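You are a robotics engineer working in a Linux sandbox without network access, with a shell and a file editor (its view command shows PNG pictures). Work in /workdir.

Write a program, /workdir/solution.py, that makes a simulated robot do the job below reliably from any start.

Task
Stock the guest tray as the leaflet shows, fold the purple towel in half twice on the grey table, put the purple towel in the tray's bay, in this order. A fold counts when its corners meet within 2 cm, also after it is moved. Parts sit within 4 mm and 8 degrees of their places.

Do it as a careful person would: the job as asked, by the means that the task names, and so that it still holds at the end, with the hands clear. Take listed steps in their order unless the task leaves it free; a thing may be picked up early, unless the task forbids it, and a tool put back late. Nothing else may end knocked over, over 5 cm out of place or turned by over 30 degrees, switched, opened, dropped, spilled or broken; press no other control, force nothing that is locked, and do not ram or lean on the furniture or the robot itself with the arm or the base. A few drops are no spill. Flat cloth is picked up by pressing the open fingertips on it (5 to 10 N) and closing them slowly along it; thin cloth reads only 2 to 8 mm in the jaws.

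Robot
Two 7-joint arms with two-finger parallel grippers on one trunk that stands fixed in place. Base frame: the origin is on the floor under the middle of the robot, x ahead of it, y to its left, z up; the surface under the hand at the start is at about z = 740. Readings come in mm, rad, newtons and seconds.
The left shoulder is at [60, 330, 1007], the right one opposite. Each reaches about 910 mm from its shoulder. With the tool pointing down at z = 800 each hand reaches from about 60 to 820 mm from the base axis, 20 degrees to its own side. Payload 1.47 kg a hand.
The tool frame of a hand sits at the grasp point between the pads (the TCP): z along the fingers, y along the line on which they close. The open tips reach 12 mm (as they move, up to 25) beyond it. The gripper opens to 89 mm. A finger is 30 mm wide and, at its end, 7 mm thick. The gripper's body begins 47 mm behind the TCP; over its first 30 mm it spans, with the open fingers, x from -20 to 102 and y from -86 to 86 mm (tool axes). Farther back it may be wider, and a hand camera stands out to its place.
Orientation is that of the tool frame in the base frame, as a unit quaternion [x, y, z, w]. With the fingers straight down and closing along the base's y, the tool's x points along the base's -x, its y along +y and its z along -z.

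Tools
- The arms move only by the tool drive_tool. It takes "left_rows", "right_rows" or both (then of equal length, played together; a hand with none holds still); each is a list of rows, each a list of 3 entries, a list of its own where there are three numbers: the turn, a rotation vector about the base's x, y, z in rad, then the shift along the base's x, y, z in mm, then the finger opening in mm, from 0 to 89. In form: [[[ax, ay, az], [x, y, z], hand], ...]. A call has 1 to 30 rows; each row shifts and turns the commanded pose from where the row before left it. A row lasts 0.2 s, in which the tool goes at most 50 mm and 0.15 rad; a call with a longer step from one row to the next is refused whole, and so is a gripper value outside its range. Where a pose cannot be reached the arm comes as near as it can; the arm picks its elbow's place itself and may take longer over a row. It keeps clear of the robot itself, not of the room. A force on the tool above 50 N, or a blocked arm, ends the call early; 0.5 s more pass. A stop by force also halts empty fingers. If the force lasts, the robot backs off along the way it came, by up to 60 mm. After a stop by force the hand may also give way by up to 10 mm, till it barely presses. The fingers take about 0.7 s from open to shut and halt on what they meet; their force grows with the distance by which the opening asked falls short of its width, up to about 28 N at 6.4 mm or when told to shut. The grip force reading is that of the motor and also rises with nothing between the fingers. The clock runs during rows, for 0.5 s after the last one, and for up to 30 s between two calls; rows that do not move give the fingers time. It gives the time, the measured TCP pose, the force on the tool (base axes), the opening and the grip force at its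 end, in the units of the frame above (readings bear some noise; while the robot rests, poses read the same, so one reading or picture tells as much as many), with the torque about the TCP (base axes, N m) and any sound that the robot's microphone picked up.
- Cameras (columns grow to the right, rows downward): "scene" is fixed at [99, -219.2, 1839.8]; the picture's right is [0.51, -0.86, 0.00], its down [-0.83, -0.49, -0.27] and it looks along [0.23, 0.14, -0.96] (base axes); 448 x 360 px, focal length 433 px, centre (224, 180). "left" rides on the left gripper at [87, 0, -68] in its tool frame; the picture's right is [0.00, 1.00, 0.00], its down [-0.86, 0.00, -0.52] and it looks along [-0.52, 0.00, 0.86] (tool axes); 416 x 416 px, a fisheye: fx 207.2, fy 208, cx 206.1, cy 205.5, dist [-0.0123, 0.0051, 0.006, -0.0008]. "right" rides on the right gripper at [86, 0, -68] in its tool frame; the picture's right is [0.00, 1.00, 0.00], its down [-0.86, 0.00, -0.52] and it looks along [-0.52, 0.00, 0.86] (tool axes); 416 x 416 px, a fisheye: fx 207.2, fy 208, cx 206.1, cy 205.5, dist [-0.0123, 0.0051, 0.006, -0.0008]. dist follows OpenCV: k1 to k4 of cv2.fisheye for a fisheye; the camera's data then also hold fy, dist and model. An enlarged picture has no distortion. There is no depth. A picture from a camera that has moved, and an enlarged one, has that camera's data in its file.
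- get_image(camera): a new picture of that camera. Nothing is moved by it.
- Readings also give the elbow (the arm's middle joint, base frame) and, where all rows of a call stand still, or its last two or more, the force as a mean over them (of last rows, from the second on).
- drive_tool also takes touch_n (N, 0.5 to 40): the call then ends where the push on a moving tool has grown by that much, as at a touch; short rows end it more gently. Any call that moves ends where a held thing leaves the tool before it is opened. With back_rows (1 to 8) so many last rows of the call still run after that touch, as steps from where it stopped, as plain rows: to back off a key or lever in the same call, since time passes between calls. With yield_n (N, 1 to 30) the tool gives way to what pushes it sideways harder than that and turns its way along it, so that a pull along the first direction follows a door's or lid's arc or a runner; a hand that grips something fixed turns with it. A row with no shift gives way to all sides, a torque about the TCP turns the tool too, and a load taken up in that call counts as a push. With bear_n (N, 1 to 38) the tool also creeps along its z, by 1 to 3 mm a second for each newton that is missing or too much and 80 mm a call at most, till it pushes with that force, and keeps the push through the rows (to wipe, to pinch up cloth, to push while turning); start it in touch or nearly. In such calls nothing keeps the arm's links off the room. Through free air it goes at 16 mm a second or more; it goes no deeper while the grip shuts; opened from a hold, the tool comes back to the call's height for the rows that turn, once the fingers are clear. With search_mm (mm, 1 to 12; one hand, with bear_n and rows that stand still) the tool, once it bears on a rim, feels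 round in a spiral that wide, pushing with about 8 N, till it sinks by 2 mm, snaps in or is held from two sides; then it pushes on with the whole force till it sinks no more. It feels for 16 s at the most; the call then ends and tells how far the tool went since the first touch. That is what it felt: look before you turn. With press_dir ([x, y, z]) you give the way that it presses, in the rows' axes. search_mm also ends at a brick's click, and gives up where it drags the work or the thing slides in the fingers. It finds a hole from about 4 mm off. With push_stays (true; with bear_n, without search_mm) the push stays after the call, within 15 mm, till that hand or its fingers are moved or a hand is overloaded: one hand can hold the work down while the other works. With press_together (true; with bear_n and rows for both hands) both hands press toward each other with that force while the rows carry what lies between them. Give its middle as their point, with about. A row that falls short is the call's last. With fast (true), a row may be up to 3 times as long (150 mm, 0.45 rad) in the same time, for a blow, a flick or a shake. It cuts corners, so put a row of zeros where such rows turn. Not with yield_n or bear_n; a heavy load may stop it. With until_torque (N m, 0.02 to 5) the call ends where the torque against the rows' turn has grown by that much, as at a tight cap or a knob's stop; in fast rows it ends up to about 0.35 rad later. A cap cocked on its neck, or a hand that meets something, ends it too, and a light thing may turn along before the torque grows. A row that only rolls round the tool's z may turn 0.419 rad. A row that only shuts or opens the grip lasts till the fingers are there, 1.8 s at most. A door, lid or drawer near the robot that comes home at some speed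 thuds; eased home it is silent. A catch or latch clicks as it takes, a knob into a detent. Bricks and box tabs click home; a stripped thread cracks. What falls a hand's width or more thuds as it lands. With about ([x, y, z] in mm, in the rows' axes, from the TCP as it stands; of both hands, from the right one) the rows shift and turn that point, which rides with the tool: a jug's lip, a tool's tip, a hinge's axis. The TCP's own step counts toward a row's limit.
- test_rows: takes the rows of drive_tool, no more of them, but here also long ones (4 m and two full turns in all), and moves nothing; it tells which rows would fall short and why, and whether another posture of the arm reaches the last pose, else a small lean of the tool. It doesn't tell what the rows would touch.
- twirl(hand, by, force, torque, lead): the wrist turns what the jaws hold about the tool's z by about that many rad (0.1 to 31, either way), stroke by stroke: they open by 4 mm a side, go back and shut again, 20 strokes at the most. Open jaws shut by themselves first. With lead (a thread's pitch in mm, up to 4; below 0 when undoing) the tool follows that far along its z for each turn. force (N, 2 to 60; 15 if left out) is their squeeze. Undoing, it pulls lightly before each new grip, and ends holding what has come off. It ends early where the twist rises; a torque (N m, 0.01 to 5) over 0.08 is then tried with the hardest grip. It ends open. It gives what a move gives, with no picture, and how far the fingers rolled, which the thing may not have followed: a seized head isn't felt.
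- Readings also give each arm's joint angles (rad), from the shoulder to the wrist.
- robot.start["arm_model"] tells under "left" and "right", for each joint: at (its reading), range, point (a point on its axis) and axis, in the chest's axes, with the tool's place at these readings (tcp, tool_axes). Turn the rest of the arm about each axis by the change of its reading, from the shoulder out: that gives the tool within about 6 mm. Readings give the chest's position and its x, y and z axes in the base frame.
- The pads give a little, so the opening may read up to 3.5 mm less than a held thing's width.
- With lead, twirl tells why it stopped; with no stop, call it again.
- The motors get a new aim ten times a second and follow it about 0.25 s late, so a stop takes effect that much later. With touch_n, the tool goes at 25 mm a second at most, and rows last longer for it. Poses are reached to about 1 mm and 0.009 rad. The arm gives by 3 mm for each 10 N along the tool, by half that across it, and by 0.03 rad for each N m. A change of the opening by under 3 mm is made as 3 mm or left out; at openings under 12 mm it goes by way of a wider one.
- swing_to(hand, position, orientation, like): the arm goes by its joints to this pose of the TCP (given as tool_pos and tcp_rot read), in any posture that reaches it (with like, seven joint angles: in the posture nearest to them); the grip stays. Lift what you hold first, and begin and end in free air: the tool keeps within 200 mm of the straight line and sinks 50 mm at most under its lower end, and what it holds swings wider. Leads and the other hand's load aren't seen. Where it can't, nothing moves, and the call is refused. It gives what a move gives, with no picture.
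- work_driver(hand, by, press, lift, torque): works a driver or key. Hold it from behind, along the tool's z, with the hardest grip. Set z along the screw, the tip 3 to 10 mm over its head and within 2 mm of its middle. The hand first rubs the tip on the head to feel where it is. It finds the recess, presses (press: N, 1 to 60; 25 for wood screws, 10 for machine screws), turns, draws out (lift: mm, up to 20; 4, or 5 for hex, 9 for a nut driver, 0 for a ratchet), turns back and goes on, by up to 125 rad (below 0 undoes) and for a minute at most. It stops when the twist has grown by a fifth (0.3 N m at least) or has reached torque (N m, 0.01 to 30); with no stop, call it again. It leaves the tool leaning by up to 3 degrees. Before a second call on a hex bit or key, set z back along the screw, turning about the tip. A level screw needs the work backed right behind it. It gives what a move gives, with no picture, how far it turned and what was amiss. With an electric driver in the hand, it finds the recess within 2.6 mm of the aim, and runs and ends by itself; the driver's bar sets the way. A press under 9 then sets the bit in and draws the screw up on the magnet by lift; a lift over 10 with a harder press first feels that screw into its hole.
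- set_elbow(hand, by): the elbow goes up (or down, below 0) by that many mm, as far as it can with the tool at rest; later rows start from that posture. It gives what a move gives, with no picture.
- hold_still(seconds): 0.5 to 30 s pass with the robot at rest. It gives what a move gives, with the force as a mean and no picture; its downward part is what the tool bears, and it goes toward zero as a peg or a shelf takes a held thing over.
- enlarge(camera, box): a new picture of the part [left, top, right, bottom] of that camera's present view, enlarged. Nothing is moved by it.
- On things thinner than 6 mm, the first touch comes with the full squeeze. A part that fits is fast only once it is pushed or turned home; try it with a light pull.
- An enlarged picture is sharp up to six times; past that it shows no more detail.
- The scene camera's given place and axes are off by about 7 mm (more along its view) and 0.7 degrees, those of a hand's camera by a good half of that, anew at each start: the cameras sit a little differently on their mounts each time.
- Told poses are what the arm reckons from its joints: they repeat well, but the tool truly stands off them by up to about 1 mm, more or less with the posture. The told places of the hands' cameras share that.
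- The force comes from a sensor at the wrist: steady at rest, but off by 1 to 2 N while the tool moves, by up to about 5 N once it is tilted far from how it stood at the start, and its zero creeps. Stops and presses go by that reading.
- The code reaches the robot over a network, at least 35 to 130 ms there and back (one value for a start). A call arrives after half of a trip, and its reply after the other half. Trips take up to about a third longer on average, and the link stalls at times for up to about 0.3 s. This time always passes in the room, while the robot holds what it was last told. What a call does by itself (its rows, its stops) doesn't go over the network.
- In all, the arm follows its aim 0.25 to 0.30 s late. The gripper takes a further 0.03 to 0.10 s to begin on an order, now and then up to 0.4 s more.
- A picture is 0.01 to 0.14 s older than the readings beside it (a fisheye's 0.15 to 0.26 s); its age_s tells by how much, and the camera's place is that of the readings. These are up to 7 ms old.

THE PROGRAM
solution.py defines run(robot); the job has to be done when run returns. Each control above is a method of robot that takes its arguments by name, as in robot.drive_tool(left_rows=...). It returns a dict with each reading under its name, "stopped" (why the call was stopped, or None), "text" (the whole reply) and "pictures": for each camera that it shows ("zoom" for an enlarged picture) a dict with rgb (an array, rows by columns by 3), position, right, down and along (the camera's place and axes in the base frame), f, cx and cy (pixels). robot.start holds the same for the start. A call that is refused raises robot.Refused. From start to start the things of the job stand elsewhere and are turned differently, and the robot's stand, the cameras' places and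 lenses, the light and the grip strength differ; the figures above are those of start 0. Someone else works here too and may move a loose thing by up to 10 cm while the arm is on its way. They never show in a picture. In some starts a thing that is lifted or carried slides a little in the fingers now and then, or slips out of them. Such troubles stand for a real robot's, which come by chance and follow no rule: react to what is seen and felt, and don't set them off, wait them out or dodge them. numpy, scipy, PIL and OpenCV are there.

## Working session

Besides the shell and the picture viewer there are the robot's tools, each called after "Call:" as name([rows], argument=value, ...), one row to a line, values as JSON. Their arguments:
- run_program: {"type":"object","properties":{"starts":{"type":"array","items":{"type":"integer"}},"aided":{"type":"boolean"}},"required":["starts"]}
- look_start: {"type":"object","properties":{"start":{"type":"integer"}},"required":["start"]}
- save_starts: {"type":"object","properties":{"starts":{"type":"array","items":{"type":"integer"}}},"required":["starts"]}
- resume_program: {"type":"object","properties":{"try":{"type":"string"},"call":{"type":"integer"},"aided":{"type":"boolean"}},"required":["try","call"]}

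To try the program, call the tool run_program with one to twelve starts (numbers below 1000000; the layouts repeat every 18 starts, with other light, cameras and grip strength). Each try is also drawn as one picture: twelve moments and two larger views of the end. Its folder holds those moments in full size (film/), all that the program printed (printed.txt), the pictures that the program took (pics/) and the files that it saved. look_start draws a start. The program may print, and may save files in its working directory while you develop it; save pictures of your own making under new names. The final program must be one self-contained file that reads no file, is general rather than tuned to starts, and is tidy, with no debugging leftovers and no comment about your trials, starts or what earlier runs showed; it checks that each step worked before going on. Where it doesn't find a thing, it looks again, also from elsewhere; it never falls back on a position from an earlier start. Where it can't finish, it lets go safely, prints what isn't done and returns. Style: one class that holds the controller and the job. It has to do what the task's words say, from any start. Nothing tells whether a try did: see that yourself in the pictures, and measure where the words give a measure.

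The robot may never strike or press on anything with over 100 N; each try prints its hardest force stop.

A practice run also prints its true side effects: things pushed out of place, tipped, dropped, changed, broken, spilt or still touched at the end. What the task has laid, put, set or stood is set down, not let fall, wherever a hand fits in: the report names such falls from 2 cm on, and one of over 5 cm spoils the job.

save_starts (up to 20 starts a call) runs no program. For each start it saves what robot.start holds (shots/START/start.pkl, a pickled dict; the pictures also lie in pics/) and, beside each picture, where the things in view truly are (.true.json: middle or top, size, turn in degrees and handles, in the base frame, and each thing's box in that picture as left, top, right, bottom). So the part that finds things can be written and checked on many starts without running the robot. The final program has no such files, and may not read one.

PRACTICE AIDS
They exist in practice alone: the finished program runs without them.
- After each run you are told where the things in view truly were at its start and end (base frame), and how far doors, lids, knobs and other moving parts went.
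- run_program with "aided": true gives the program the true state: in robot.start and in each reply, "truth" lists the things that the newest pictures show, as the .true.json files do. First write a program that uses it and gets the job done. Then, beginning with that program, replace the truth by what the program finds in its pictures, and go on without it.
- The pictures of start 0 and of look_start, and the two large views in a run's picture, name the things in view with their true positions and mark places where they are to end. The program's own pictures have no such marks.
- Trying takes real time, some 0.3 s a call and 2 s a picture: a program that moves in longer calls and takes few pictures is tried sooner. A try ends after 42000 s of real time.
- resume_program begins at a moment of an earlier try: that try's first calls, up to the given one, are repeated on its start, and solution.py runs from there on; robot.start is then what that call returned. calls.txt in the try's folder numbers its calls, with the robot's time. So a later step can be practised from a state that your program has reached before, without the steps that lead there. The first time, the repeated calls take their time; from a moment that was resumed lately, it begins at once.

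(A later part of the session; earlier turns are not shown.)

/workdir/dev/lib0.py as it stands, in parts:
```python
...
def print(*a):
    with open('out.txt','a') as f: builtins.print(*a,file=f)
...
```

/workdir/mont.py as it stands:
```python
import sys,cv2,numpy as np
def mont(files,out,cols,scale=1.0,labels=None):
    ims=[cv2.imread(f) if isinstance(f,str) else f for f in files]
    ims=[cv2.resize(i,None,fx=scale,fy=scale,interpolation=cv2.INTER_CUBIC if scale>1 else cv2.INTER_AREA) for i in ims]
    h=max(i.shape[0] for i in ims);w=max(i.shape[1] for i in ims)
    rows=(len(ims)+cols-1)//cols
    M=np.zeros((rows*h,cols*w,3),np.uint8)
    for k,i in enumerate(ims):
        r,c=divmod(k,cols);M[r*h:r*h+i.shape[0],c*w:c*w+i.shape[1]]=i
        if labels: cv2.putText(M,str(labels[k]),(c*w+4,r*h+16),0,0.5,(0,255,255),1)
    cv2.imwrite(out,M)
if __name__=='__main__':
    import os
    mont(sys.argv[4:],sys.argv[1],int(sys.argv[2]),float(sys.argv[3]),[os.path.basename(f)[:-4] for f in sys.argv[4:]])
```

Call:
run_program(starts=[412,413,414,415,416,417,418,419,420,421,422,423])

```text
start 412: the program ran to its end; ended at 573 s after 347 calls; force stops 0; side effects: none; picture: runs/076_start412/film.png
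truly, at the start (base frame, mm): bamboo guest tray middle [412.0, -402.0, 752.0], turned 116.0 degrees; white soap dish middle [299.0, 392.0, 758.0], turned -138.0 degrees; bamboo soap rack middle [440.0, 284.0, 753.0], turned -28.0 degrees; orange guest soap middle [304.0, 282.0, 762.0], turned -100.0 degrees; blue tooth mug middle [427.0, 402.0, 790.0], turned -121.0 degrees; green guest bottle middle [289.0, 112.0, 790.0], turned -73.0 degrees; pink guest bottle middle [342.0, 199.0, 790.0], turned 121.0 degrees; yellow guest bottle middle [395.0, 113.0, 790.0], turned -45.0 degrees; purple towel middle [443.0, -35.0, 743.0], its own corners [[274.0, 96.0, 743.0], [265.0, -152.0, 743.0], [607.0, -162.0, 743.0], [617.0, 79.0, 758.0]], 100% lying open; grey table top [645.0, -70.0, 740.0], turned -90.0 degrees; tray's bay top [436.0, -451.0, 747.0], turned 116.0 degrees; guest tray leaflet middle [710.0, -120.0, 873.0], turned -90.0 degrees; toiletries board middle [372.0, 258.0, 744.0], turned -90.0 degrees
truly, at the end (base frame, mm): bamboo guest tray middle [412.0, -402.0, 752.0], turned 116.0 degrees; white soap dish middle [451.0, -286.0, 768.0], turned 116.0 degrees; bamboo soap rack middle [449.0, -285.0, 767.0], turned -63.0 degrees; orange guest soap middle [450.0, -286.0, 785.0], turned 115.0 degrees; blue tooth mug middle [378.0, -320.0, 788.0], turned 147.0 degrees; green guest bottle middle [334.0, -383.0, 788.0], turned -143.0 degrees; pink guest bottle middle [282.0, -369.0, 788.0], turned 53.0 degrees; yellow guest bottle middle [302.0, -318.0, 788.0], turned -91.0 degrees; purple towel middle [442.0, -442.0, 762.0], its own corners [[529.0, -459.0, 750.0], [532.0, -460.0, 774.0], [535.0, -477.0, 757.0], [535.0, -470.0, 751.0]], 27% lying open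; grey table top [645.0, -70.0, 740.0], turned -90.0 degrees; tray's bay top [436.0, -451.0, 747.0], turned 116.0 degrees; toiletries board middle [372.0, 258.0, 744.0], turned -89.0 degrees

start 413: the program ran to its end; ended at 574 s after 354 calls; force stops 0; side effects: none; picture: runs/076_start413/film.png
truly, at the start (base frame, mm): bamboo guest tray middle [460.0, -461.0, 752.0], turned 6.0 degrees; white soap dish middle [328.0, 403.0, 758.0], turned 161.0 degrees; bamboo soap rack middle [476.0, 386.0, 753.0], turned 23.0 degrees; orange guest soap middle [392.0, 319.0, 762.0], turned 168.0 degrees; blue tooth mug middle [471.0, 238.0, 790.0], turned -79.0 degrees; green guest bottle middle [473.0, 168.0, 790.0], turned -174.0 degrees; pink guest bottle middle [319.0, 116.0, 754.0], turned 102.0 degrees; yellow guest bottle middle [413.0, 167.0, 790.0], turned 47.0 degrees; purple towel middle [490.0, -85.0, 743.0], its own corners [[314.0, 37.0, 743.0], [318.0, -211.0, 743.0], [660.0, -202.0, 744.0], [661.0, 38.0, 748.0]], 100% lying open; grey table top [695.0, -70.0, 740.0], turned -90.0 degrees; tray's bay top [406.0, -466.0, 747.0], turned 6.0 degrees; toiletries board middle [416.0, 288.0, 744.0], turned -79.0 degrees; guest tray leaflet middle [760.0, -120.0, 873.0], turned -90.0 degrees
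truly, at the end (base frame, mm): bamboo guest tray middle [460.0, -461.0, 752.0], turned 6.0 degrees; white soap dish middle [556.0, -537.0, 768.0], turned 6.0 degrees; bamboo soap rack middle [555.0, -536.0, 767.0], turned 6.0 degrees; orange guest soap middle [557.0, -537.0, 785.0], turned 6.0 degrees; blue tooth mug middle [548.0, -457.0, 788.0], turned -166.0 degrees; green guest bottle middle [507.0, -394.0, 788.0], turned 121.0 degrees; pink guest bottle middle [538.0, -350.0, 788.0], turned 135.0 degrees; yellow guest bottle middle [577.0, -388.0, 788.0], turned -7.0 degrees; purple towel middle [406.0, -461.0, 761.0], its own corners [[457.0, -387.0, 750.0], [454.0, -383.0, 774.0], [469.0, -387.0, 759.0], [466.0, -388.0, 754.0]], 26% lying open; grey table top [695.0, -70.0, 740.0], turned -90.0 degrees; tray's bay top [406.0, -466.0, 747.0], turned 6.0 degrees; toiletries board middle [416.0, 288.0, 744.0], turned -79.0 degrees

start 414: the program ran to its end; ended at 518 s after 322 calls; force stops 0; side effects: none; picture: runs/076_start414/film.png
truly, at the start (base frame, mm): bamboo guest tray middle [435.0, -358.0, 752.0], turned 82.0 degrees; white soap dish middle [318.0, 406.0, 758.0], turned -135.0 degrees; bamboo soap rack middle [438.0, 376.0, 753.0], turned -111.0 degrees; orange guest soap middle [297.0, 317.0, 762.0], turned -6.0 degrees; blue tooth mug middle [398.0, 227.0, 790.0], turned -92.0 degrees; green guest bottle middle [308.0, 241.0, 790.0], turned -2.0 degrees; pink guest bottle middle [328.0, 195.0, 790.0], turned 175.0 degrees; yellow guest bottle middle [390.0, 157.0, 790.0], turned -3.0 degrees; purple towel middle [426.0, 19.0, 743.0], its own corners [[256.0, 148.0, 754.0], [248.0, -98.0, 743.0], [592.0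, -106.0, 743.0], [603.0, 135.0, 744.0]], 100% lying open; grey table top [645.0, -20.0, 740.0], turned -90.0 degrees; tray's bay top [428.0, -412.0, 747.0], turned 82.0 degrees; toiletries board middle [356.0, 289.0, 744.0], turned -92.0 degrees; guest tray leaflet middle [712.0, -112.0, 873.0], turned -90.0 degrees
truly, at the end (base frame, mm): bamboo guest tray middle [435.0, -358.0, 752.0], turned 82.0 degrees; white soap dish middle [531.0, -282.0, 768.0], turned 82.0 degrees; bamboo soap rack middle [531.0, -283.0, 767.0], turned -98.0 degrees; orange guest soap middle [532.0, -282.0, 785.0], turned -97.0 degrees; blue tooth mug middle [452.0, -272.0, 788.0], turned -144.0 degrees; green guest bottle middle [380.0, -298.0, 788.0], turned -63.0 degrees; pink guest bottle middle [345.0, -257.0, 788.0], turned 122.0 degrees; yellow guest bottle middle [390.0, -227.0, 788.0], turned -48.0 degrees; purple towel middle [424.0, -409.0, 762.0], its own corners [[356.0, -353.0, 750.0], [361.0, -343.0, 775.0], [361.0, -339.0, 756.0], [353.0, -342.0, 752.0]], 26% lying open; grey table top [645.0, -20.0, 740.0], turned -90.0 degrees; tray's bay top [427.0, -412.0, 747.0], turned 82.0 degrees; toiletries board middle [356.0, 289.0, 744.0], turned -93.0 degrees

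start 415: the program ran to its end; ended at 526 s after 327 calls; force stops 0; side effects: none; picture: runs/076_start415/film.png
truly, at the start (base frame, mm): bamboo guest tray middle [473.0, -526.0, 752.0], turned 17.0 degrees; white soap dish middle [354.0, 349.0, 758.0], turned 50.0 degrees; bamboo soap rack middle [444.0, 246.0, 753.0], turned -93.0 degrees; orange guest soap middle [375.0, 219.0, 762.0], turned -3.0 degrees; blue tooth mug middle [401.0, 135.0, 790.0], turned -139.0 degrees; green guest bottle middle [319.0, 114.0, 790.0], turned 174.0 degrees; pink guest bottle middle [359.0, 66.0, 790.0], turned 172.0 degrees; yellow guest bottle middle [480.0, 401.0, 754.0], turned -3.0 degrees; purple towel middle [492.0, -101.0, 743.0], its own corners [[322.0, 28.0, 743.0], [315.0, -220.0, 743.0], [658.0, -226.0, 743.0], [666.0, 15.0, 756.0]], 100% lying open; grey table top [695.0, -120.0, 740.0], turned -90.0 degrees; tray's bay top [421.0, -542.0, 747.0], turned 17.0 degrees; toiletries board middle [395.0, 214.0, 744.0], turned -93.0 degrees; guest tray leaflet middle [760.0, -170.0, 873.0], turned -90.0 degrees
truly, at the end (base frame, mm): bamboo guest tray middle [473.0, -526.0, 752.0], turned 17.0 degrees; white soap dish middle [581.0, -582.0, 768.0], turned 17.0 degrees; bamboo soap rack middle [582.0, -581.0, 767.0], turned -162.0 degrees; orange guest soap middle [582.0, -580.0, 785.0], turned -163.0 degrees; blue tooth mug middle [558.0, -507.0, 788.0], turned 146.0 degrees; green guest bottle middle [504.0, -451.0, 788.0], turned 97.0 degrees; pink guest bottle middle [526.0, -403.0, 788.0], turned 95.0 degrees; yellow guest bottle middle [573.0, -429.0, 788.0], turned -165.0 degrees; purple towel middle [419.0, -536.0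, 762.0], its own corners [[449.0, -455.0, 750.0], [449.0, -449.0, 774.0], [461.0, -449.0, 758.0], [458.0, -446.0, 752.0]], 27% lying open; grey table top [695.0, -120.0, 740.0], turned -90.0 degrees; tray's bay top [421.0, -542.0, 747.0], turned 17.0 degrees; toiletries board middle [395.0, 214.0, 744.0], turned -93.0 degrees

start 416: the program ran to its end; ended at 520 s after 296 calls; force stops 0; side effects: none; picture: runs/076_start416/film.png
truly, at the start (base frame, mm): bamboo guest tray middle [413.0, -373.0, 752.0], turned 180.0 degrees; white soap dish middle [303.0, 369.0, 758.0], turned 134.0 degrees; bamboo soap rack middle [401.0, 270.0, 753.0], turned -91.0 degrees; orange guest soap middle [308.0, 262.0, 762.0], turned -1.0 degrees; blue tooth mug middle [412.0, 176.0, 790.0], turned -144.0 degrees; green guest bottle middle [282.0, 205.0, 790.0], turned -107.0 degrees; pink guest bottle middle [285.0, 107.0, 790.0], turned 176.0 degrees; yellow guest bottle middle [333.0, 108.0, 790.0], turned 13.0 degrees; purple towel middle [410.0, -89.0, 743.0], its own corners [[235.0, 36.0, 743.0], [236.0, -212.0, 743.0], [579.0, -210.0, 743.0], [584.0, 31.0, 744.0]], 100% lying open; grey table top [645.0, -70.0, 740.0], turned -90.0 degrees; tray's bay top [468.0, -374.0, 747.0], turned 180.0 degrees; toiletries board middle [353.0, 236.0, 744.0], turned -91.0 degrees; guest tray leaflet middle [712.0, -99.0, 873.0], turned -90.0 degrees
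truly, at the end (base frame, mm): bamboo guest tray middle [413.0, -373.0, 752.0], turned 180.0 degrees; white soap dish middle [328.0, -287.0, 768.0], turned -1.0 degrees; bamboo soap rack middle [327.0, -287.0, 767.0], turned 180.0 degrees; orange guest soap middle [326.0, -289.0, 785.0], turned -1.0 degrees; blue tooth mug middle [327.0, -367.0, 788.0], turned 145.0 degrees; green guest bottle middle [361.0, -435.0, 788.0], turned 167.0 degrees; pink guest bottle middle [326.0, -475.0, 788.0], turned 87.0 degrees; yellow guest bottle middle [290.0, -434.0, 788.0], turned -75.0 degrees; purple towel middle [466.0, -373.0, 761.0], its own corners [[521.0, -304.0, 750.0], [516.0, -297.0, 773.0], [530.0, -299.0, 759.0], [531.0, -298.0, 753.0]], 27% lying open; grey table top [645.0, -70.0, 740.0], turned -90.0 degrees; tray's bay top [468.0, -374.0, 747.0], turned 180.0 degrees; toiletries board middle [353.0, 236.0, 744.0], turned -91.0 degrees

start 417: the program ran to its end; ended at 574 s after 365 calls; force stops 0; side effects: none; picture: runs/076_start417/film.png
truly, at the start (base frame, mm): bamboo guest tray middle [410.0, -400.0, 752.0], turned 61.0 degrees; white soap dish middle [412.0, 488.0, 758.0], turned 86.0 degrees; bamboo soap rack middle [403.0, 376.0, 753.0], turned -84.0 degrees; orange guest soap middle [320.0, 336.0, 762.0], turned 154.0 degrees; blue tooth mug middle [410.0, 281.0, 790.0], turned -84.0 degrees; green guest bottle middle [295.0, 434.0, 790.0], turned 158.0 degrees; pink guest bottle middle [343.0, 239.0, 790.0], turned 56.0 degrees; yellow guest bottle middle [440.0, 211.0, 790.0], turned -11.0 degrees; purple towel middle [443.0, 58.0, 744.0], its own corners [[267.0, 177.0, 751.0], [273.0, -70.0, 743.0],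 [614.0, -57.0, 752.0], [612.0, 184.0, 750.0]], 100% lying open; grey table top [645.0, 30.0, 740.0], turned -90.0 degrees; tray's bay top [383.0, -447.0, 747.0], turned 61.0 degrees; toiletries board middle [359.0, 336.0, 744.0], turned -84.0 degrees; guest tray leaflet middle [710.0, -20.0, 873.0], turned -90.0 degrees
truly, at the end (base frame, mm): bamboo guest tray middle [410.0, -400.0, 752.0], turned 61.0 degrees; white soap dish middle [527.0, -365.0, 768.0], turned 60.0 degrees; bamboo soap rack middle [526.0, -364.0, 767.0], turned -120.0 degrees; orange guest soap middle [527.0, -365.0, 785.0], turned 61.0 degrees; blue tooth mug middle [457.0, -327.0, 788.0], turned 162.0 degrees; green guest bottle middle [381.0, -324.0, 788.0], turned 47.0 degrees; pink guest bottle middle [363.0, -273.0, 788.0], turned -1.0 degrees; yellow guest bottle middle [415.0, -262.0, 788.0], turned -56.0 degrees; purple towel middle [376.0, -444.0, 761.0], its own corners [[337.0, -365.0, 750.0], [339.0, -359.0, 774.0], [346.0, -352.0, 757.0], [345.0, -353.0, 752.0]], 27% lying open; grey table top [645.0, 30.0, 740.0], turned -90.0 degrees; tray's bay top [383.0, -447.0, 747.0], turned 61.0 degrees; toiletries board middle [359.0, 336.0, 744.0], turned -84.0 degrees

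start 418: the program ran to its end; ended at 664 s after 411 calls; force stops 0; side effects: none; picture: runs/076_start418/film.png
truly, at the start (base frame, mm): bamboo guest tray middle [454.0, -363.0, 752.0], turned -94.0 degrees; white soap dish middle [285.0, 385.0, 758.0], turned 141.0 degrees; bamboo soap rack middle [441.0, 402.0, 753.0], turned 159.0 degrees; orange guest soap middle [314.0, 290.0, 762.0], turned 82.0 degrees; blue tooth mug middle [434.0, 211.0, 790.0], turned -103.0 degrees; green guest bottle middle [271.0, 225.0, 790.0], turned 128.0 degrees; pink guest bottle middle [351.0, 210.0, 763.0], turned -14.0 degrees; yellow guest bottle middle [439.0, 99.0, 786.0], turned 3.0 degrees; purple towel middle [409.0, 6.0, 744.0], its own corners [[270.0, 164.0, 753.0], [216.0, -76.0, 743.0], [547.0, -148.0, 743.0], [596.0, 86.0, 744.0]], 99% lying open; grey table top [645.0, -70.0, 740.0], turned -90.0 degrees; tray's bay top [458.0, -309.0, 747.0], turned -94.0 degrees; guest tray leaflet middle [710.0, -120.0, 873.0], turned -90.0 degrees; toiletries board middle [353.0, 278.0, 744.0], turned -91.0 degrees
truly, at the end (base frame, mm): bamboo guest tray middle [454.0, -363.0, 752.0], turned -94.0 degrees; white soap dish middle [360.0, -444.0, 768.0], turned -94.0 degrees; bamboo soap rack middle [363.0, -444.0, 767.0], turned -94.0 degrees; orange guest soap middle [363.0, -445.0, 785.0], turned -94.0 degrees; blue tooth mug middle [443.0, -450.0, 788.0], turned -179.0 degrees; green guest bottle middle [513.0, -419.0, 788.0], turned 34.0 degrees; pink guest bottle middle [549.0, -457.0, 788.0], turned -90.0 degrees; yellow guest bottle middle [507.0, -490.0, 788.0], turned -63.0 degrees; purple towel middle [454.0, -310.0, 761.0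], its own corners [[384.0, -255.0, 750.0], [387.0, -247.0, 773.0], [386.0, -239.0, 756.0], [388.0, -242.0, 751.0]], 27% lying open; grey table top [645.0, -70.0, 740.0], turned -90.0 degrees; tray's bay top [458.0, -309.0, 747.0], turned -94.0 degrees; toiletries board middle [353.0, 278.0, 744.0], turned -91.0 degrees

start 419: the program ran to its end; ended at 651 s after 430 calls; force stops 0; side effects: none; picture: runs/076_start419/film.png
truly, at the start (base frame, mm): bamboo guest tray middle [490.0, -386.0, 752.0], turned -174.0 degrees; white soap dish middle [343.0, 423.0, 758.0], turned -40.0 degrees; bamboo soap rack middle [352.0, 227.0, 753.0], turned 136.0 degrees; orange guest soap middle [305.0, 338.0, 760.0], turned -6.0 degrees; blue tooth mug middle [482.0, 390.0, 790.0], turned 20.0 degrees; green guest bottle middle [389.0, 330.0, 790.0], turned 67.0 degrees; pink guest bottle middle [470.0, 508.0, 754.0], turned 180.0 degrees; yellow guest bottle middle [367.0, 98.0, 758.0], turned -179.0 degrees; purple towel middle [500.0, -7.0, 744.0], its own corners [[326.0, 116.0, 743.0], [327.0, -131.0, 743.0], [666.0, -126.0, 756.0], [667.0, 115.0, 759.0]], 100% lying open; grey table top [695.0, -20.0, 740.0], turned -90.0 degrees; tray's bay top [544.0, -380.0, 747.0], turned -174.0 degrees; toiletries board middle [400.0, 310.0, 744.0], turned -90.0 degrees; guest tray leaflet middle [760.0, -70.0, 873.0], turned -90.0 degrees
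truly, at the end (base frame, mm): bamboo guest tray middle [490.0, -386.0, 752.0], turned -174.0 degrees; white soap dish middle [396.0, -308.0, 768.0], turned -175.0 degrees; bamboo soap rack middle [394.0, -310.0, 767.0], turned 5.0 degrees; orange guest soap middle [396.0, -309.0, 785.0], turned 6.0 degrees; blue tooth mug middle [404.0, -389.0, 788.0], turned -55.0 degrees; green guest bottle middle [445.0, -453.0, 788.0], turned -90.0 degrees; pink guest bottle middle [413.0, -497.0, 788.0], turned -125.0 degrees; yellow guest bottle middle [375.0, -459.0, 788.0], turned 46.0 degrees; purple towel middle [545.0, -375.0, 762.0], its own corners [[594.0, -300.0, 750.0], [583.0, -293.0, 773.0], [601.0, -297.0, 760.0], [598.0, -297.0, 755.0]], 26% lying open; grey table top [695.0, -20.0, 740.0], turned -90.0 degrees; tray's bay top [544.0, -381.0, 747.0], turned -174.0 degrees; toiletries board middle [400.0, 310.0, 744.0], turned -90.0 degrees

start 420: the program ran to its end; ended at 539 s after 322 calls; force stops 0; side effects: none; picture: runs/076_start420/film.png
truly, at the start (base frame, mm): bamboo guest tray middle [457.0, -470.0, 752.0], turned -85.0 degrees; white soap dish middle [419.0, 293.0, 758.0], turned -161.0 degrees; bamboo soap rack middle [309.0, 304.0, 750.0], turned -78.0 degrees; orange guest soap middle [355.0, 185.0, 762.0], turned 0.0 degrees; blue tooth mug middle [463.0, 112.0, 790.0], turned -104.0 degrees; green guest bottle middle [346.0, 83.0, 790.0], turned -167.0 degrees; pink guest bottle middle [371.0, 11.0, 790.0], turned -77.0 degrees; yellow guest bottle middle [430.0, -54.0, 758.0], turned 0.0 degrees; purple towel middle [466.0, -153.0, 743.0], its own corners [[302.0, -15.0, 743.0], [283.0, -262.0, 743.0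], [625.0, -286.0, 743.0], [649.0, -46.0, 744.0]], 100% lying open; grey table top [695.0, -170.0, 740.0], turned -90.0 degrees; tray's bay top [453.0, -415.0, 747.0], turned -85.0 degrees; toiletries board middle [400.0, 160.0, 744.0], turned -90.0 degrees; guest tray leaflet middle [760.0, -220.0, 873.0], turned -90.0 degrees
truly, at the end (base frame, mm): bamboo guest tray middle [457.0, -470.0, 752.0], turned -85.0 degrees; white soap dish middle [379.0, -564.0, 768.0], turned 95.0 degrees; bamboo soap rack middle [380.0, -562.0, 767.0], turned 94.0 degrees; orange guest soap middle [379.0, -565.0, 785.0], turned -85.0 degrees; blue tooth mug middle [460.0, -558.0, 788.0], turned -180.0 degrees; green guest bottle middle [524.0, -517.0, 788.0], turned 121.0 degrees; pink guest bottle middle [566.0, -549.0, 788.0], turned -140.0 degrees; yellow guest bottle middle [529.0, -587.0, 788.0], turned -74.0 degrees; purple towel middle [461.0, -415.0, 761.0], its own corners [[533.0, -465.0, 750.0], [539.0, -465.0, 774.0], [537.0, -478.0, 758.0], [535.0, -476.0, 752.0]], 27% lying open; grey table top [695.0, -170.0, 740.0], turned -90.0 degrees; tray's bay top [453.0, -415.0, 747.0], turned -85.0 degrees; toiletries board middle [400.0, 160.0, 744.0], turned -90.0 degrees

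start 421: the program ran to its end; ended at 468 s after 346 calls; force stops 0; side effects: gt green on the floor; picture: runs/076_start421/film.png
truly, at the start (base frame, mm): bamboo guest tray middle [421.0, -399.0, 752.0], turned 83.0 degrees; white soap dish middle [412.0, 462.0, 757.0], turned 143.0 degrees; bamboo soap rack middle [432.0, 352.0, 753.0], turned 112.0 degrees; orange guest soap middle [315.0, 331.0, 762.0], turned 0.0 degrees; blue tooth mug middle [406.0, 247.0, 790.0], turned -90.0 degrees; green guest bottle middle [255.0, 388.0, 781.0], turned 140.0 degrees; pink guest bottle middle [334.0, 211.0, 790.0], turned 12.0 degrees; yellow guest bottle middle [399.0, 89.0, 758.0], turned -175.0 degrees; purple towel middle [406.0, 30.0, 744.0], its own corners [[262.0, 184.0, 751.0], [212.0, -58.0, 742.0], [550.0, -120.0, 743.0], [599.0, 117.0, 744.0]], 100% lying open; grey table top [645.0, -20.0, 740.0], turned -90.0 degrees; tray's bay top [414.0, -453.0, 747.0], turned 83.0 degrees; toiletries board middle [360.0, 306.0, 744.0], turned -90.0 degrees; guest tray leaflet middle [710.0, -70.0, 873.0], turned -90.0 degrees
truly, at the end (base frame, mm): bamboo guest tray middle [421.0, -399.0, 752.0], turned 83.0 degrees; white soap dish middle [515.0, -321.0, 768.0], turned 83.0 degrees; bamboo soap rack middle [516.0, -322.0, 767.0], turned 84.0 degrees; orange guest soap middle [516.0, -321.0, 785.0], turned -96.0 degrees; blue tooth mug middle [406.0, 247.0, 790.0], turned -90.0 degrees; green guest bottle middle [191.0, 344.0, 14.0], turned -28.0 degrees; pink guest bottle middle [329.0, -300.0, 788.0], turned -44.0 degrees; yellow guest bottle middle [374.0, -269.0, 788.0], turned 150.0 degrees; purple towel middle [406.0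, 30.0, 744.0], its own corners [[262.0, 184.0, 751.0], [212.0, -58.0, 742.0], [550.0, -120.0, 743.0], [599.0, 117.0, 744.0]], 100% lying open; grey table top [645.0, -20.0, 740.0], turned -90.0 degrees; tray's bay top [414.0, -453.0, 747.0], turned 83.0 degrees; toiletries board middle [360.0, 306.0, 744.0], turned -90.0 degrees
Not done: stock the tray, fold the towel, put the towel in the bay (the green is not to be seen).

start 422: the program ran to its end; ended at 685 s after 433 calls; force stops 0; side effects: none; picture: runs/076_start422/film.png
truly, at the start (base frame, mm): bamboo guest tray middle [472.0, -346.0, 752.0], turned 112.0 degrees; white soap dish middle [387.0, 452.0, 758.0], turned -107.0 degrees; bamboo soap rack middle [448.0, 345.0, 753.0], turned -90.0 degrees; orange guest soap middle [307.0, 332.0, 760.0], turned -1.0 degrees; blue tooth mug middle [445.0, 250.0, 790.0], turned -90.0 degrees; green guest bottle middle [531.0, 173.0, 754.0], turned 92.0 degrees; pink guest bottle middle [362.0, 268.0, 790.0], turned -133.0 degrees; yellow guest bottle middle [440.0, 180.0, 790.0], turned 0.0 degrees; purple towel middle [499.0, -6.0, 744.0], its own corners [[326.0, 119.0, 743.0], [325.0, -129.0, 743.0], [665.0, -127.0, 754.0], [668.0, 114.0, 760.0]], 100% lying open; grey table top [695.0, -20.0, 740.0], turned -90.0 degrees; tray's bay top [492.0, -397.0, 747.0], turned 112.0 degrees; toiletries board middle [400.0, 310.0, 744.0], turned -90.0 degrees; guest tray leaflet middle [760.0, -70.0, 873.0], turned -90.0 degrees
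truly, at the end (base frame, mm): bamboo guest tray middle [472.0, -346.0, 752.0], turned 112.0 degrees; white soap dish middle [518.0, -233.0, 768.0], turned -67.0 degrees; bamboo soap rack middle [518.0, -233.0, 767.0], turned 112.0 degrees; orange guest soap middle [519.0, -234.0, 785.0], turned -68.0 degrees; blue tooth mug middle [445.0, -263.0, 788.0], turned -65.0 degrees; green guest bottle middle [395.0, -321.0, 788.0], turned -17.0 degrees; pink guest bottle middle [345.0, -304.0, 788.0], turned 164.0 degrees; yellow guest bottle middle [368.0, -255.0, 788.0], turned -40.0 degrees; purple towel middle [484.0, -400.0, 761.0], its own corners [[401.0, -375.0, 750.0], [397.0, -371.0, 774.0], [395.0, -363.0, 757.0], [396.0, -363.0, 751.0]], 27% lying open; grey table top [695.0, -20.0, 740.0], turned -90.0 degrees; tray's bay top [492.0, -397.0, 747.0], turned 112.0 degrees; toiletries board middle [400.0, 310.0, 744.0], turned -90.0 degrees

start 423: the program ran to its end; ended at 129 s after 94 calls; force stops 0; side effects: none; picture: runs/076_start423/film.png
truly, at the start (base frame, mm): bamboo guest tray middle [474.0, -427.0, 752.0], turned -167.0 degrees; white soap dish middle [362.0, 419.0, 756.0], turned -152.0 degrees; bamboo soap rack middle [448.0, 295.0, 753.0], turned -90.0 degrees; orange guest soap middle [324.0, 279.0, 762.0], turned -144.0 degrees; blue tooth mug middle [445.0, 200.0, 790.0], turned -90.0 degrees; green guest bottle middle [412.0, 34.0, 758.0], turned -178.0 degrees; pink guest bottle middle [526.0, 362.0, 754.0], turned -90.0 degrees; yellow guest bottle middle [460.0, 116.0, 795.0], turned 76.0 degrees; purple towel middle [474.0, 0.0, 744.0], its own corners [[321.0, 145.0, 753.0], [286.0, -99.0, 743.0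], [625.0, -142.0, 743.0], [659.0, 97.0, 744.0]], 100% lying open; grey table top [695.0, -70.0, 740.0], turned -90.0 degrees; tray's bay top [527.0, -415.0, 747.0], turned -167.0 degrees; toiletries board middle [400.0, 260.0, 744.0], turned -90.0 degrees; guest tray leaflet middle [760.0, -120.0, 873.0], turned -90.0 degrees
truly, at the end (base frame, mm): bamboo guest tray middle [474.0, -427.0, 752.0], turned -167.0 degrees; white soap dish middle [362.0, 419.0, 756.0], turned -152.0 degrees; bamboo soap rack middle [448.0, 295.0, 753.0], turned -90.0 degrees; orange guest soap middle [324.0, 279.0, 762.0], turned -144.0 degrees; blue tooth mug middle [445.0, 200.0, 790.0], turned -90.0 degrees; green guest bottle middle [412.0, 34.0, 758.0], turned -178.0 degrees; pink guest bottle middle [526.0, 362.0, 754.0], turned -90.0 degrees; yellow guest bottle middle [460.0, 116.0, 795.0], turned 76.0 degrees; purple towel middle [474.0, 0.0, 744.0], its own corners [[321.0, 145.0, 753.0], [286.0, -99.0, 743.0], [625.0, -142.0, 743.0], [659.0, 97.0, 744.0]], 100% lying open; grey table top [695.0, -70.0, 740.0], turned -90.0 degrees; tray's bay top [527.0, -415.0, 747.0], turned -167.0 degrees; toiletries board middle [400.0, 260.0, 744.0], turned -90.0 degrees
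Not done: look over the table, stock the tray, fold the towel, put the towel in the bay (the pink is not to be seen).
```

```bash
cd /workdir; ls runs/076_start421 runs/076_start421/pics | head -30; head -60 runs/076_start421/calls.txt | cut -c1-100 | awk '{printf "%s; ", $0}'; echo; ls runs/076_start423/pics | wc -l; ls runs/076_start423/film
```

```text
runs/076_start421:
calls.txt
film
film.png
pics
printed.txt
solution.py

runs/076_start421/pics:
000_left.json
000_left.png
000_right.json
000_right.png
000_scene.json
000_scene.png
004_left.json
004_left.png
010_left.json
010_left.png
011_right.json
011_right.png
017_left.json
017_left.png
018_right.json
018_right.png
024_left.json
024_left.png
025_right.json
025_right.png
031_left.json
1 3.1 s swing_to; 2 5.6 s swing_to; 3 5.7 s get_image; 4 6.6 s drive_tool; 5 7.6 s swing_to; 6 8.8 s drive_tool; 7 13.2 s drive_tool; 8 13.2 s get_image; 9 13.3 s get_image; 10 14.1 s drive_tool; 11 16.4 s swing_to; 12 17.6 s drive_tool; 13 20.1 s drive_tool; 14 20.2 s get_image; 15 20.3 s get_image; 16 21.1 s drive_tool; 17 22.6 s swing_to; 18 23.8 s drive_tool; 19 28.2 s drive_tool; 20 28.2 s get_image; 21 28.3 s get_image; 22 29.1 s drive_tool; 23 31.1 s swing_to; 24 33.1 s drive_tool; 25 37.5 s drive_tool; 26 37.5 s get_image; 27 37.6 s get_image; 28 38.4 s drive_tool; 29 40.7 s swing_to; 30 41.9 s drive_tool; 31 44.2 s drive_tool; 32 44.3 s get_image; 33 44.4 s get_image; 34 45.2 s drive_tool; 35 46.8 s swing_to; 36 48.0 s drive_tool; 37 50.3 s drive_tool; 38 50.4 s get_image; 39 50.4 s get_image; 40 70.7 s drive_tool; 41 70.8 s test_rows; 42 71.8 s drive_tool; 43 75.4 s swing_to; 44 76.8 s drive_tool; 45 76.8 s enlarge; 46 78.3 s drive_tool; 47 80.9 s drive_tool; 48 82.2 s drive_tool; 49 83.4 s drive_tool; 50 83.5 s test_rows; 51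 85.1 s drive_tool; 52 85.9 s drive_tool; 53 87.7 s drive_tool; 54 87.7 s get_image; 55 88.5 s drive_tool; 56 90.8 s swing_to; 57 92.0 s drive_tool; 58 92.0 s get_image; 59 92.9 s drive_tool; 60 95.2 s swing_to; 
62
00_0s.png
01_13s.png
02_20s.png
03_36s.png
04_49s.png
05_65s.png
06_71s.png
07_86s.png
08_99s.png
09_110s.png
10_117s.png
11_129s.png
```

View /workdir/runs/076_start421/film.png

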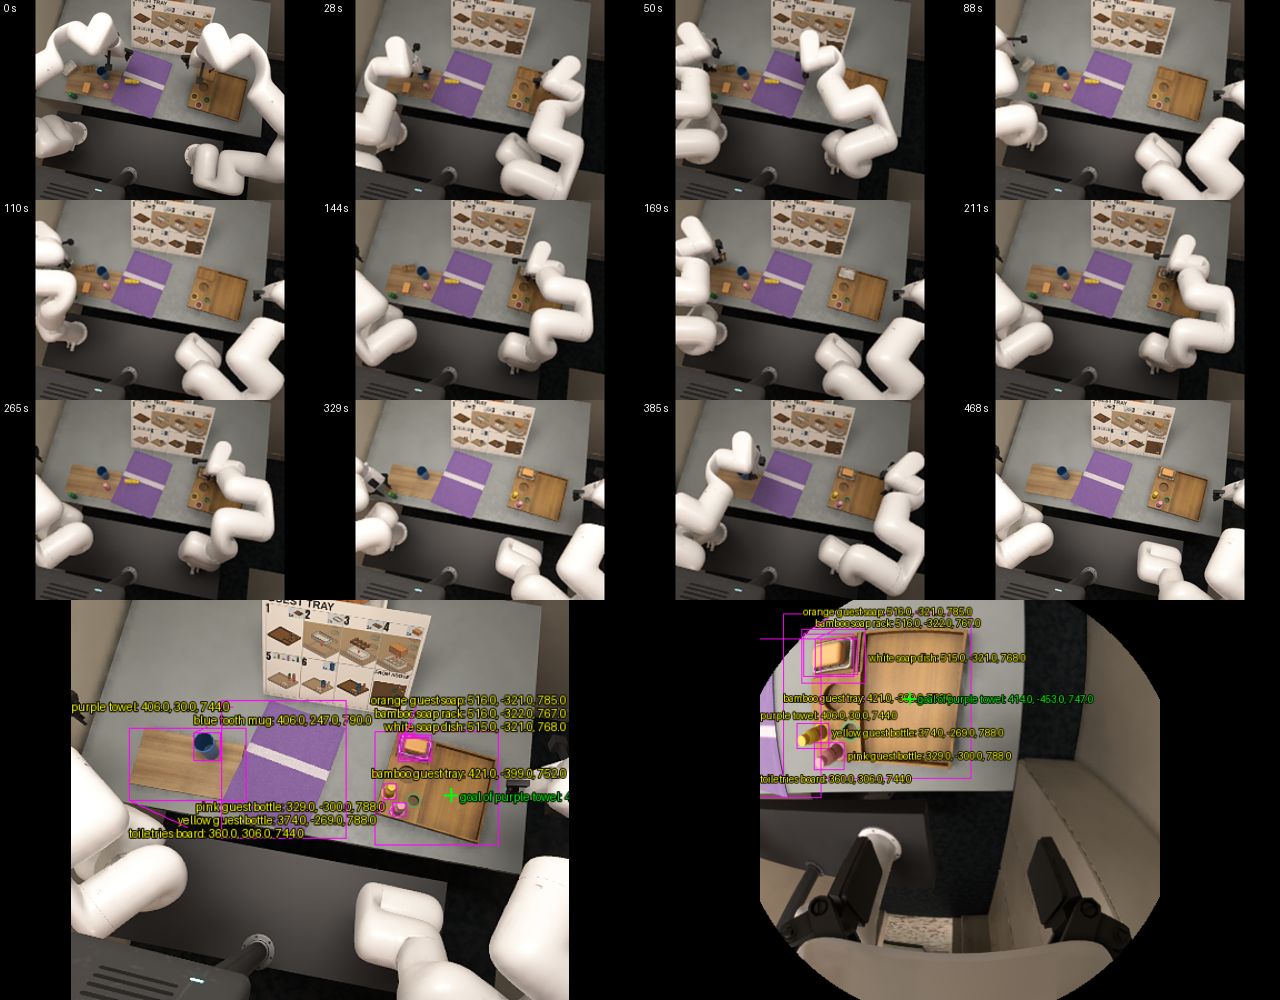

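View /workdir/runs/076_start423/film.png

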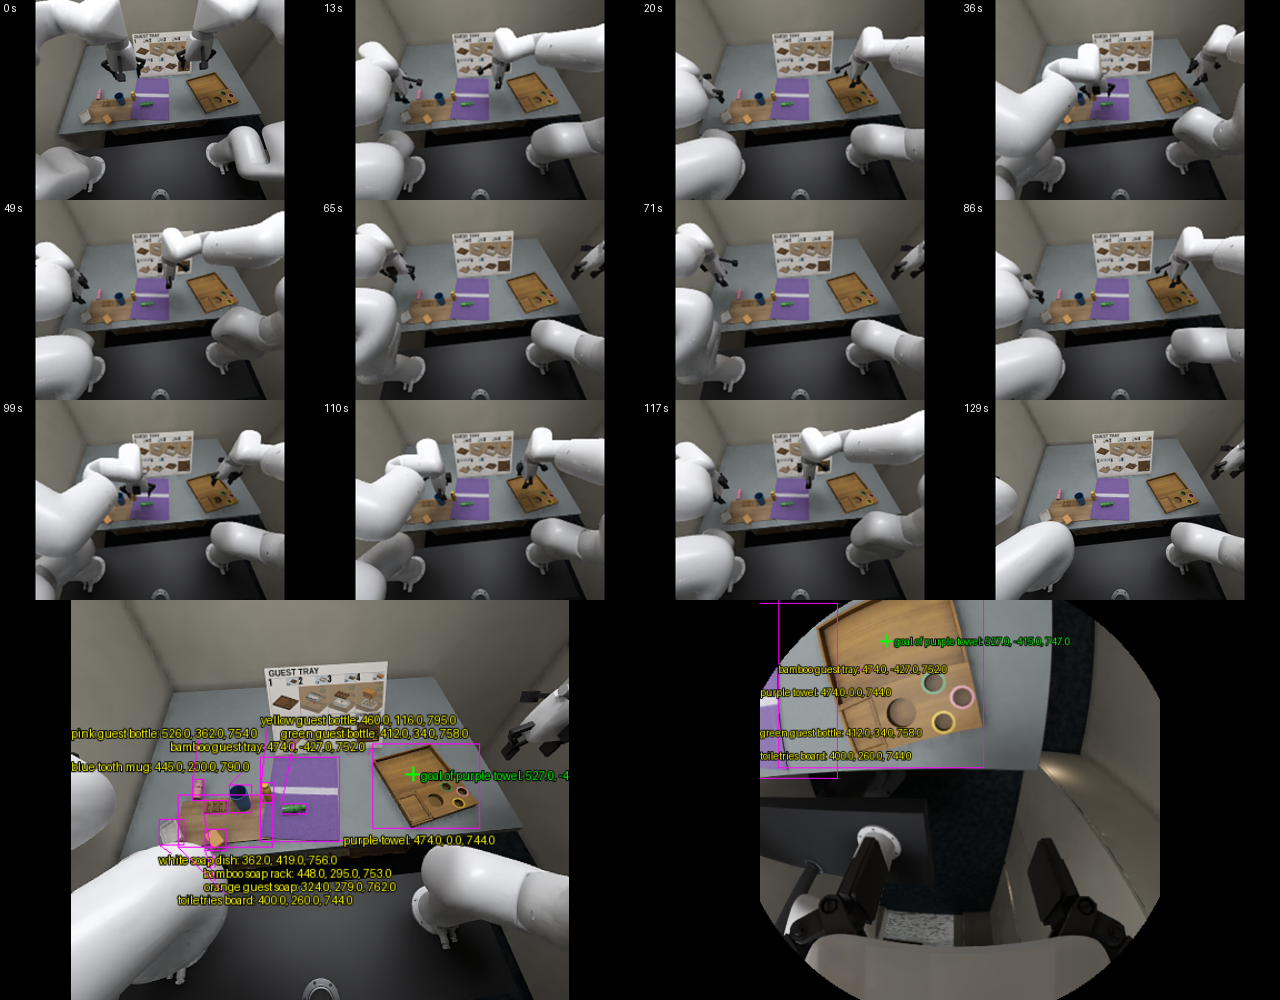

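```bash
cd /workdir && python3 -c "import mk; mk.mk()"; python3 -c "
from mont import mont
import cv2,glob
F=sorted(glob.glob('runs/076_start423/pics/*left.png'))
print([f[-12:] for f in F])
mont([cv2.imread(f) for f in F[2:8]],'v/a.png',3,1)"
```

```text
1992 solution.py
[]
['000_left.png', '004_left.png', '010_left.png', '017_left.png', '024_left.png', '031_left.png', '038_left.png', '045_left.png', '052_left.png', '057_left.png', '062_left.png', '068_left.png', '075_left.png', '082_left.png', '089_left.png', '097_left.png', '104_left.png']
```

Call:
run_program(starts=[421,423], aided=true)

```text
start 421: the program ran to its end; ended at 634 s after 410 calls; force stops 0; side effects: none; picture: runs/077_start421/film.png
truly, at the start (base frame, mm): bamboo guest tray middle [421.0, -399.0, 752.0], turned 83.0 degrees; white soap dish middle [412.0, 462.0, 757.0], turned 143.0 degrees; bamboo soap rack middle [432.0, 352.0, 753.0], turned 112.0 degrees; orange guest soap middle [315.0, 331.0, 762.0], turned 0.0 degrees; blue tooth mug middle [406.0, 247.0, 790.0], turned -90.0 degrees; green guest bottle middle [255.0, 388.0, 781.0], turned 140.0 degrees; pink guest bottle middle [334.0, 211.0, 790.0], turned 12.0 degrees; yellow guest bottle middle [399.0, 89.0, 758.0], turned -175.0 degrees; purple towel middle [406.0, 30.0, 744.0], its own corners [[262.0, 184.0, 751.0], [212.0, -58.0, 742.0], [550.0, -120.0, 743.0], [599.0, 117.0, 744.0]], 100% lying open; grey table top [645.0, -20.0, 740.0], turned -90.0 degrees; tray's bay top [414.0, -453.0, 747.0], turned 83.0 degrees; toiletries board middle [360.0, 306.0, 744.0], turned -90.0 degrees; guest tray leaflet middle [710.0, -70.0, 873.0], turned -90.0 degrees
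truly, at the end (base frame, mm): bamboo guest tray middle [421.0, -399.0, 752.0], turned 83.0 degrees; white soap dish middle [516.0, -321.0, 768.0], turned 84.0 degrees; bamboo soap rack middle [516.0, -323.0, 767.0], turned 84.0 degrees; orange guest soap middle [514.0, -321.0, 785.0], turned -97.0 degrees; blue tooth mug middle [437.0, -313.0, 788.0], turned -146.0 degrees; green guest bottle middle [366.0, -340.0, 788.0], turned 62.0 degrees; pink guest bottle middle [330.0, -300.0, 788.0], turned -42.0 degrees; yellow guest bottle middle [375.0, -270.0, 788.0], turned 136.0 degrees; purple towel middle [404.0, -451.0, 761.0], its own corners [[342.0, -387.0, 750.0], [343.0, -385.0, 772.0], [347.0, -375.0, 757.0], [341.0, -375.0, 751.0]], 27% lying open; grey table top [645.0, -20.0, 740.0], turned -90.0 degrees; tray's bay top [414.0, -453.0, 747.0], turned 83.0 degrees; toiletries board middle [360.0, 306.0, 744.0], turned -90.0 degrees

start 423: the program ran to its end; ended at 131 s after 94 calls; force stops 0; side effects: none; picture: runs/077_start423/film.png
truly, at the start (base frame, mm): bamboo guest tray middle [474.0, -427.0, 752.0], turned -167.0 degrees; white soap dish middle [362.0, 419.0, 756.0], turned -152.0 degrees; bamboo soap rack middle [448.0, 295.0, 753.0], turned -90.0 degrees; orange guest soap middle [324.0, 279.0, 762.0], turned -144.0 degrees; blue tooth mug middle [445.0, 200.0, 790.0], turned -90.0 degrees; green guest bottle middle [412.0, 34.0, 758.0], turned -178.0 degrees; pink guest bottle middle [526.0, 362.0, 754.0], turned -90.0 degrees; yellow guest bottle middle [460.0, 116.0, 795.0], turned 76.0 degrees; purple towel middle [474.0, 0.0, 744.0], its own corners [[321.0, 145.0, 753.0], [286.0, -99.0, 743.0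], [625.0, -142.0, 743.0], [659.0, 97.0, 744.0]], 100% lying open; grey table top [695.0, -70.0, 740.0], turned -90.0 degrees; tray's bay top [527.0, -415.0, 747.0], turned -167.0 degrees; toiletries board middle [400.0, 260.0, 744.0], turned -90.0 degrees; guest tray leaflet middle [760.0, -120.0, 873.0], turned -90.0 degrees
truly, at the end (base frame, mm): bamboo guest tray middle [474.0, -427.0, 752.0], turned -167.0 degrees; white soap dish middle [362.0, 419.0, 756.0], turned -152.0 degrees; bamboo soap rack middle [448.0, 295.0, 753.0], turned -90.0 degrees; orange guest soap middle [324.0, 279.0, 762.0], turned -144.0 degrees; blue tooth mug middle [445.0, 200.0, 790.0], turned -90.0 degrees; green guest bottle middle [412.0, 34.0, 758.0], turned -178.0 degrees; pink guest bottle middle [526.0, 362.0, 754.0], turned -90.0 degrees; yellow guest bottle middle [460.0, 116.0, 795.0], turned 76.0 degrees; purple towel middle [474.0, 0.0, 744.0], its own corners [[321.0, 145.0, 753.0], [286.0, -99.0, 743.0], [625.0, -142.0, 743.0], [659.0, 97.0, 744.0]], 100% lying open; grey table top [695.0, -70.0, 740.0], turned -90.0 degrees; tray's bay top [527.0, -415.0, 747.0], turned -167.0 degrees; toiletries board middle [400.0, 260.0, 744.0], turned -90.0 degrees
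Not done: look over the table, stock the tray, fold the towel, put the towel in the bay (the pink is not to be seen).
```

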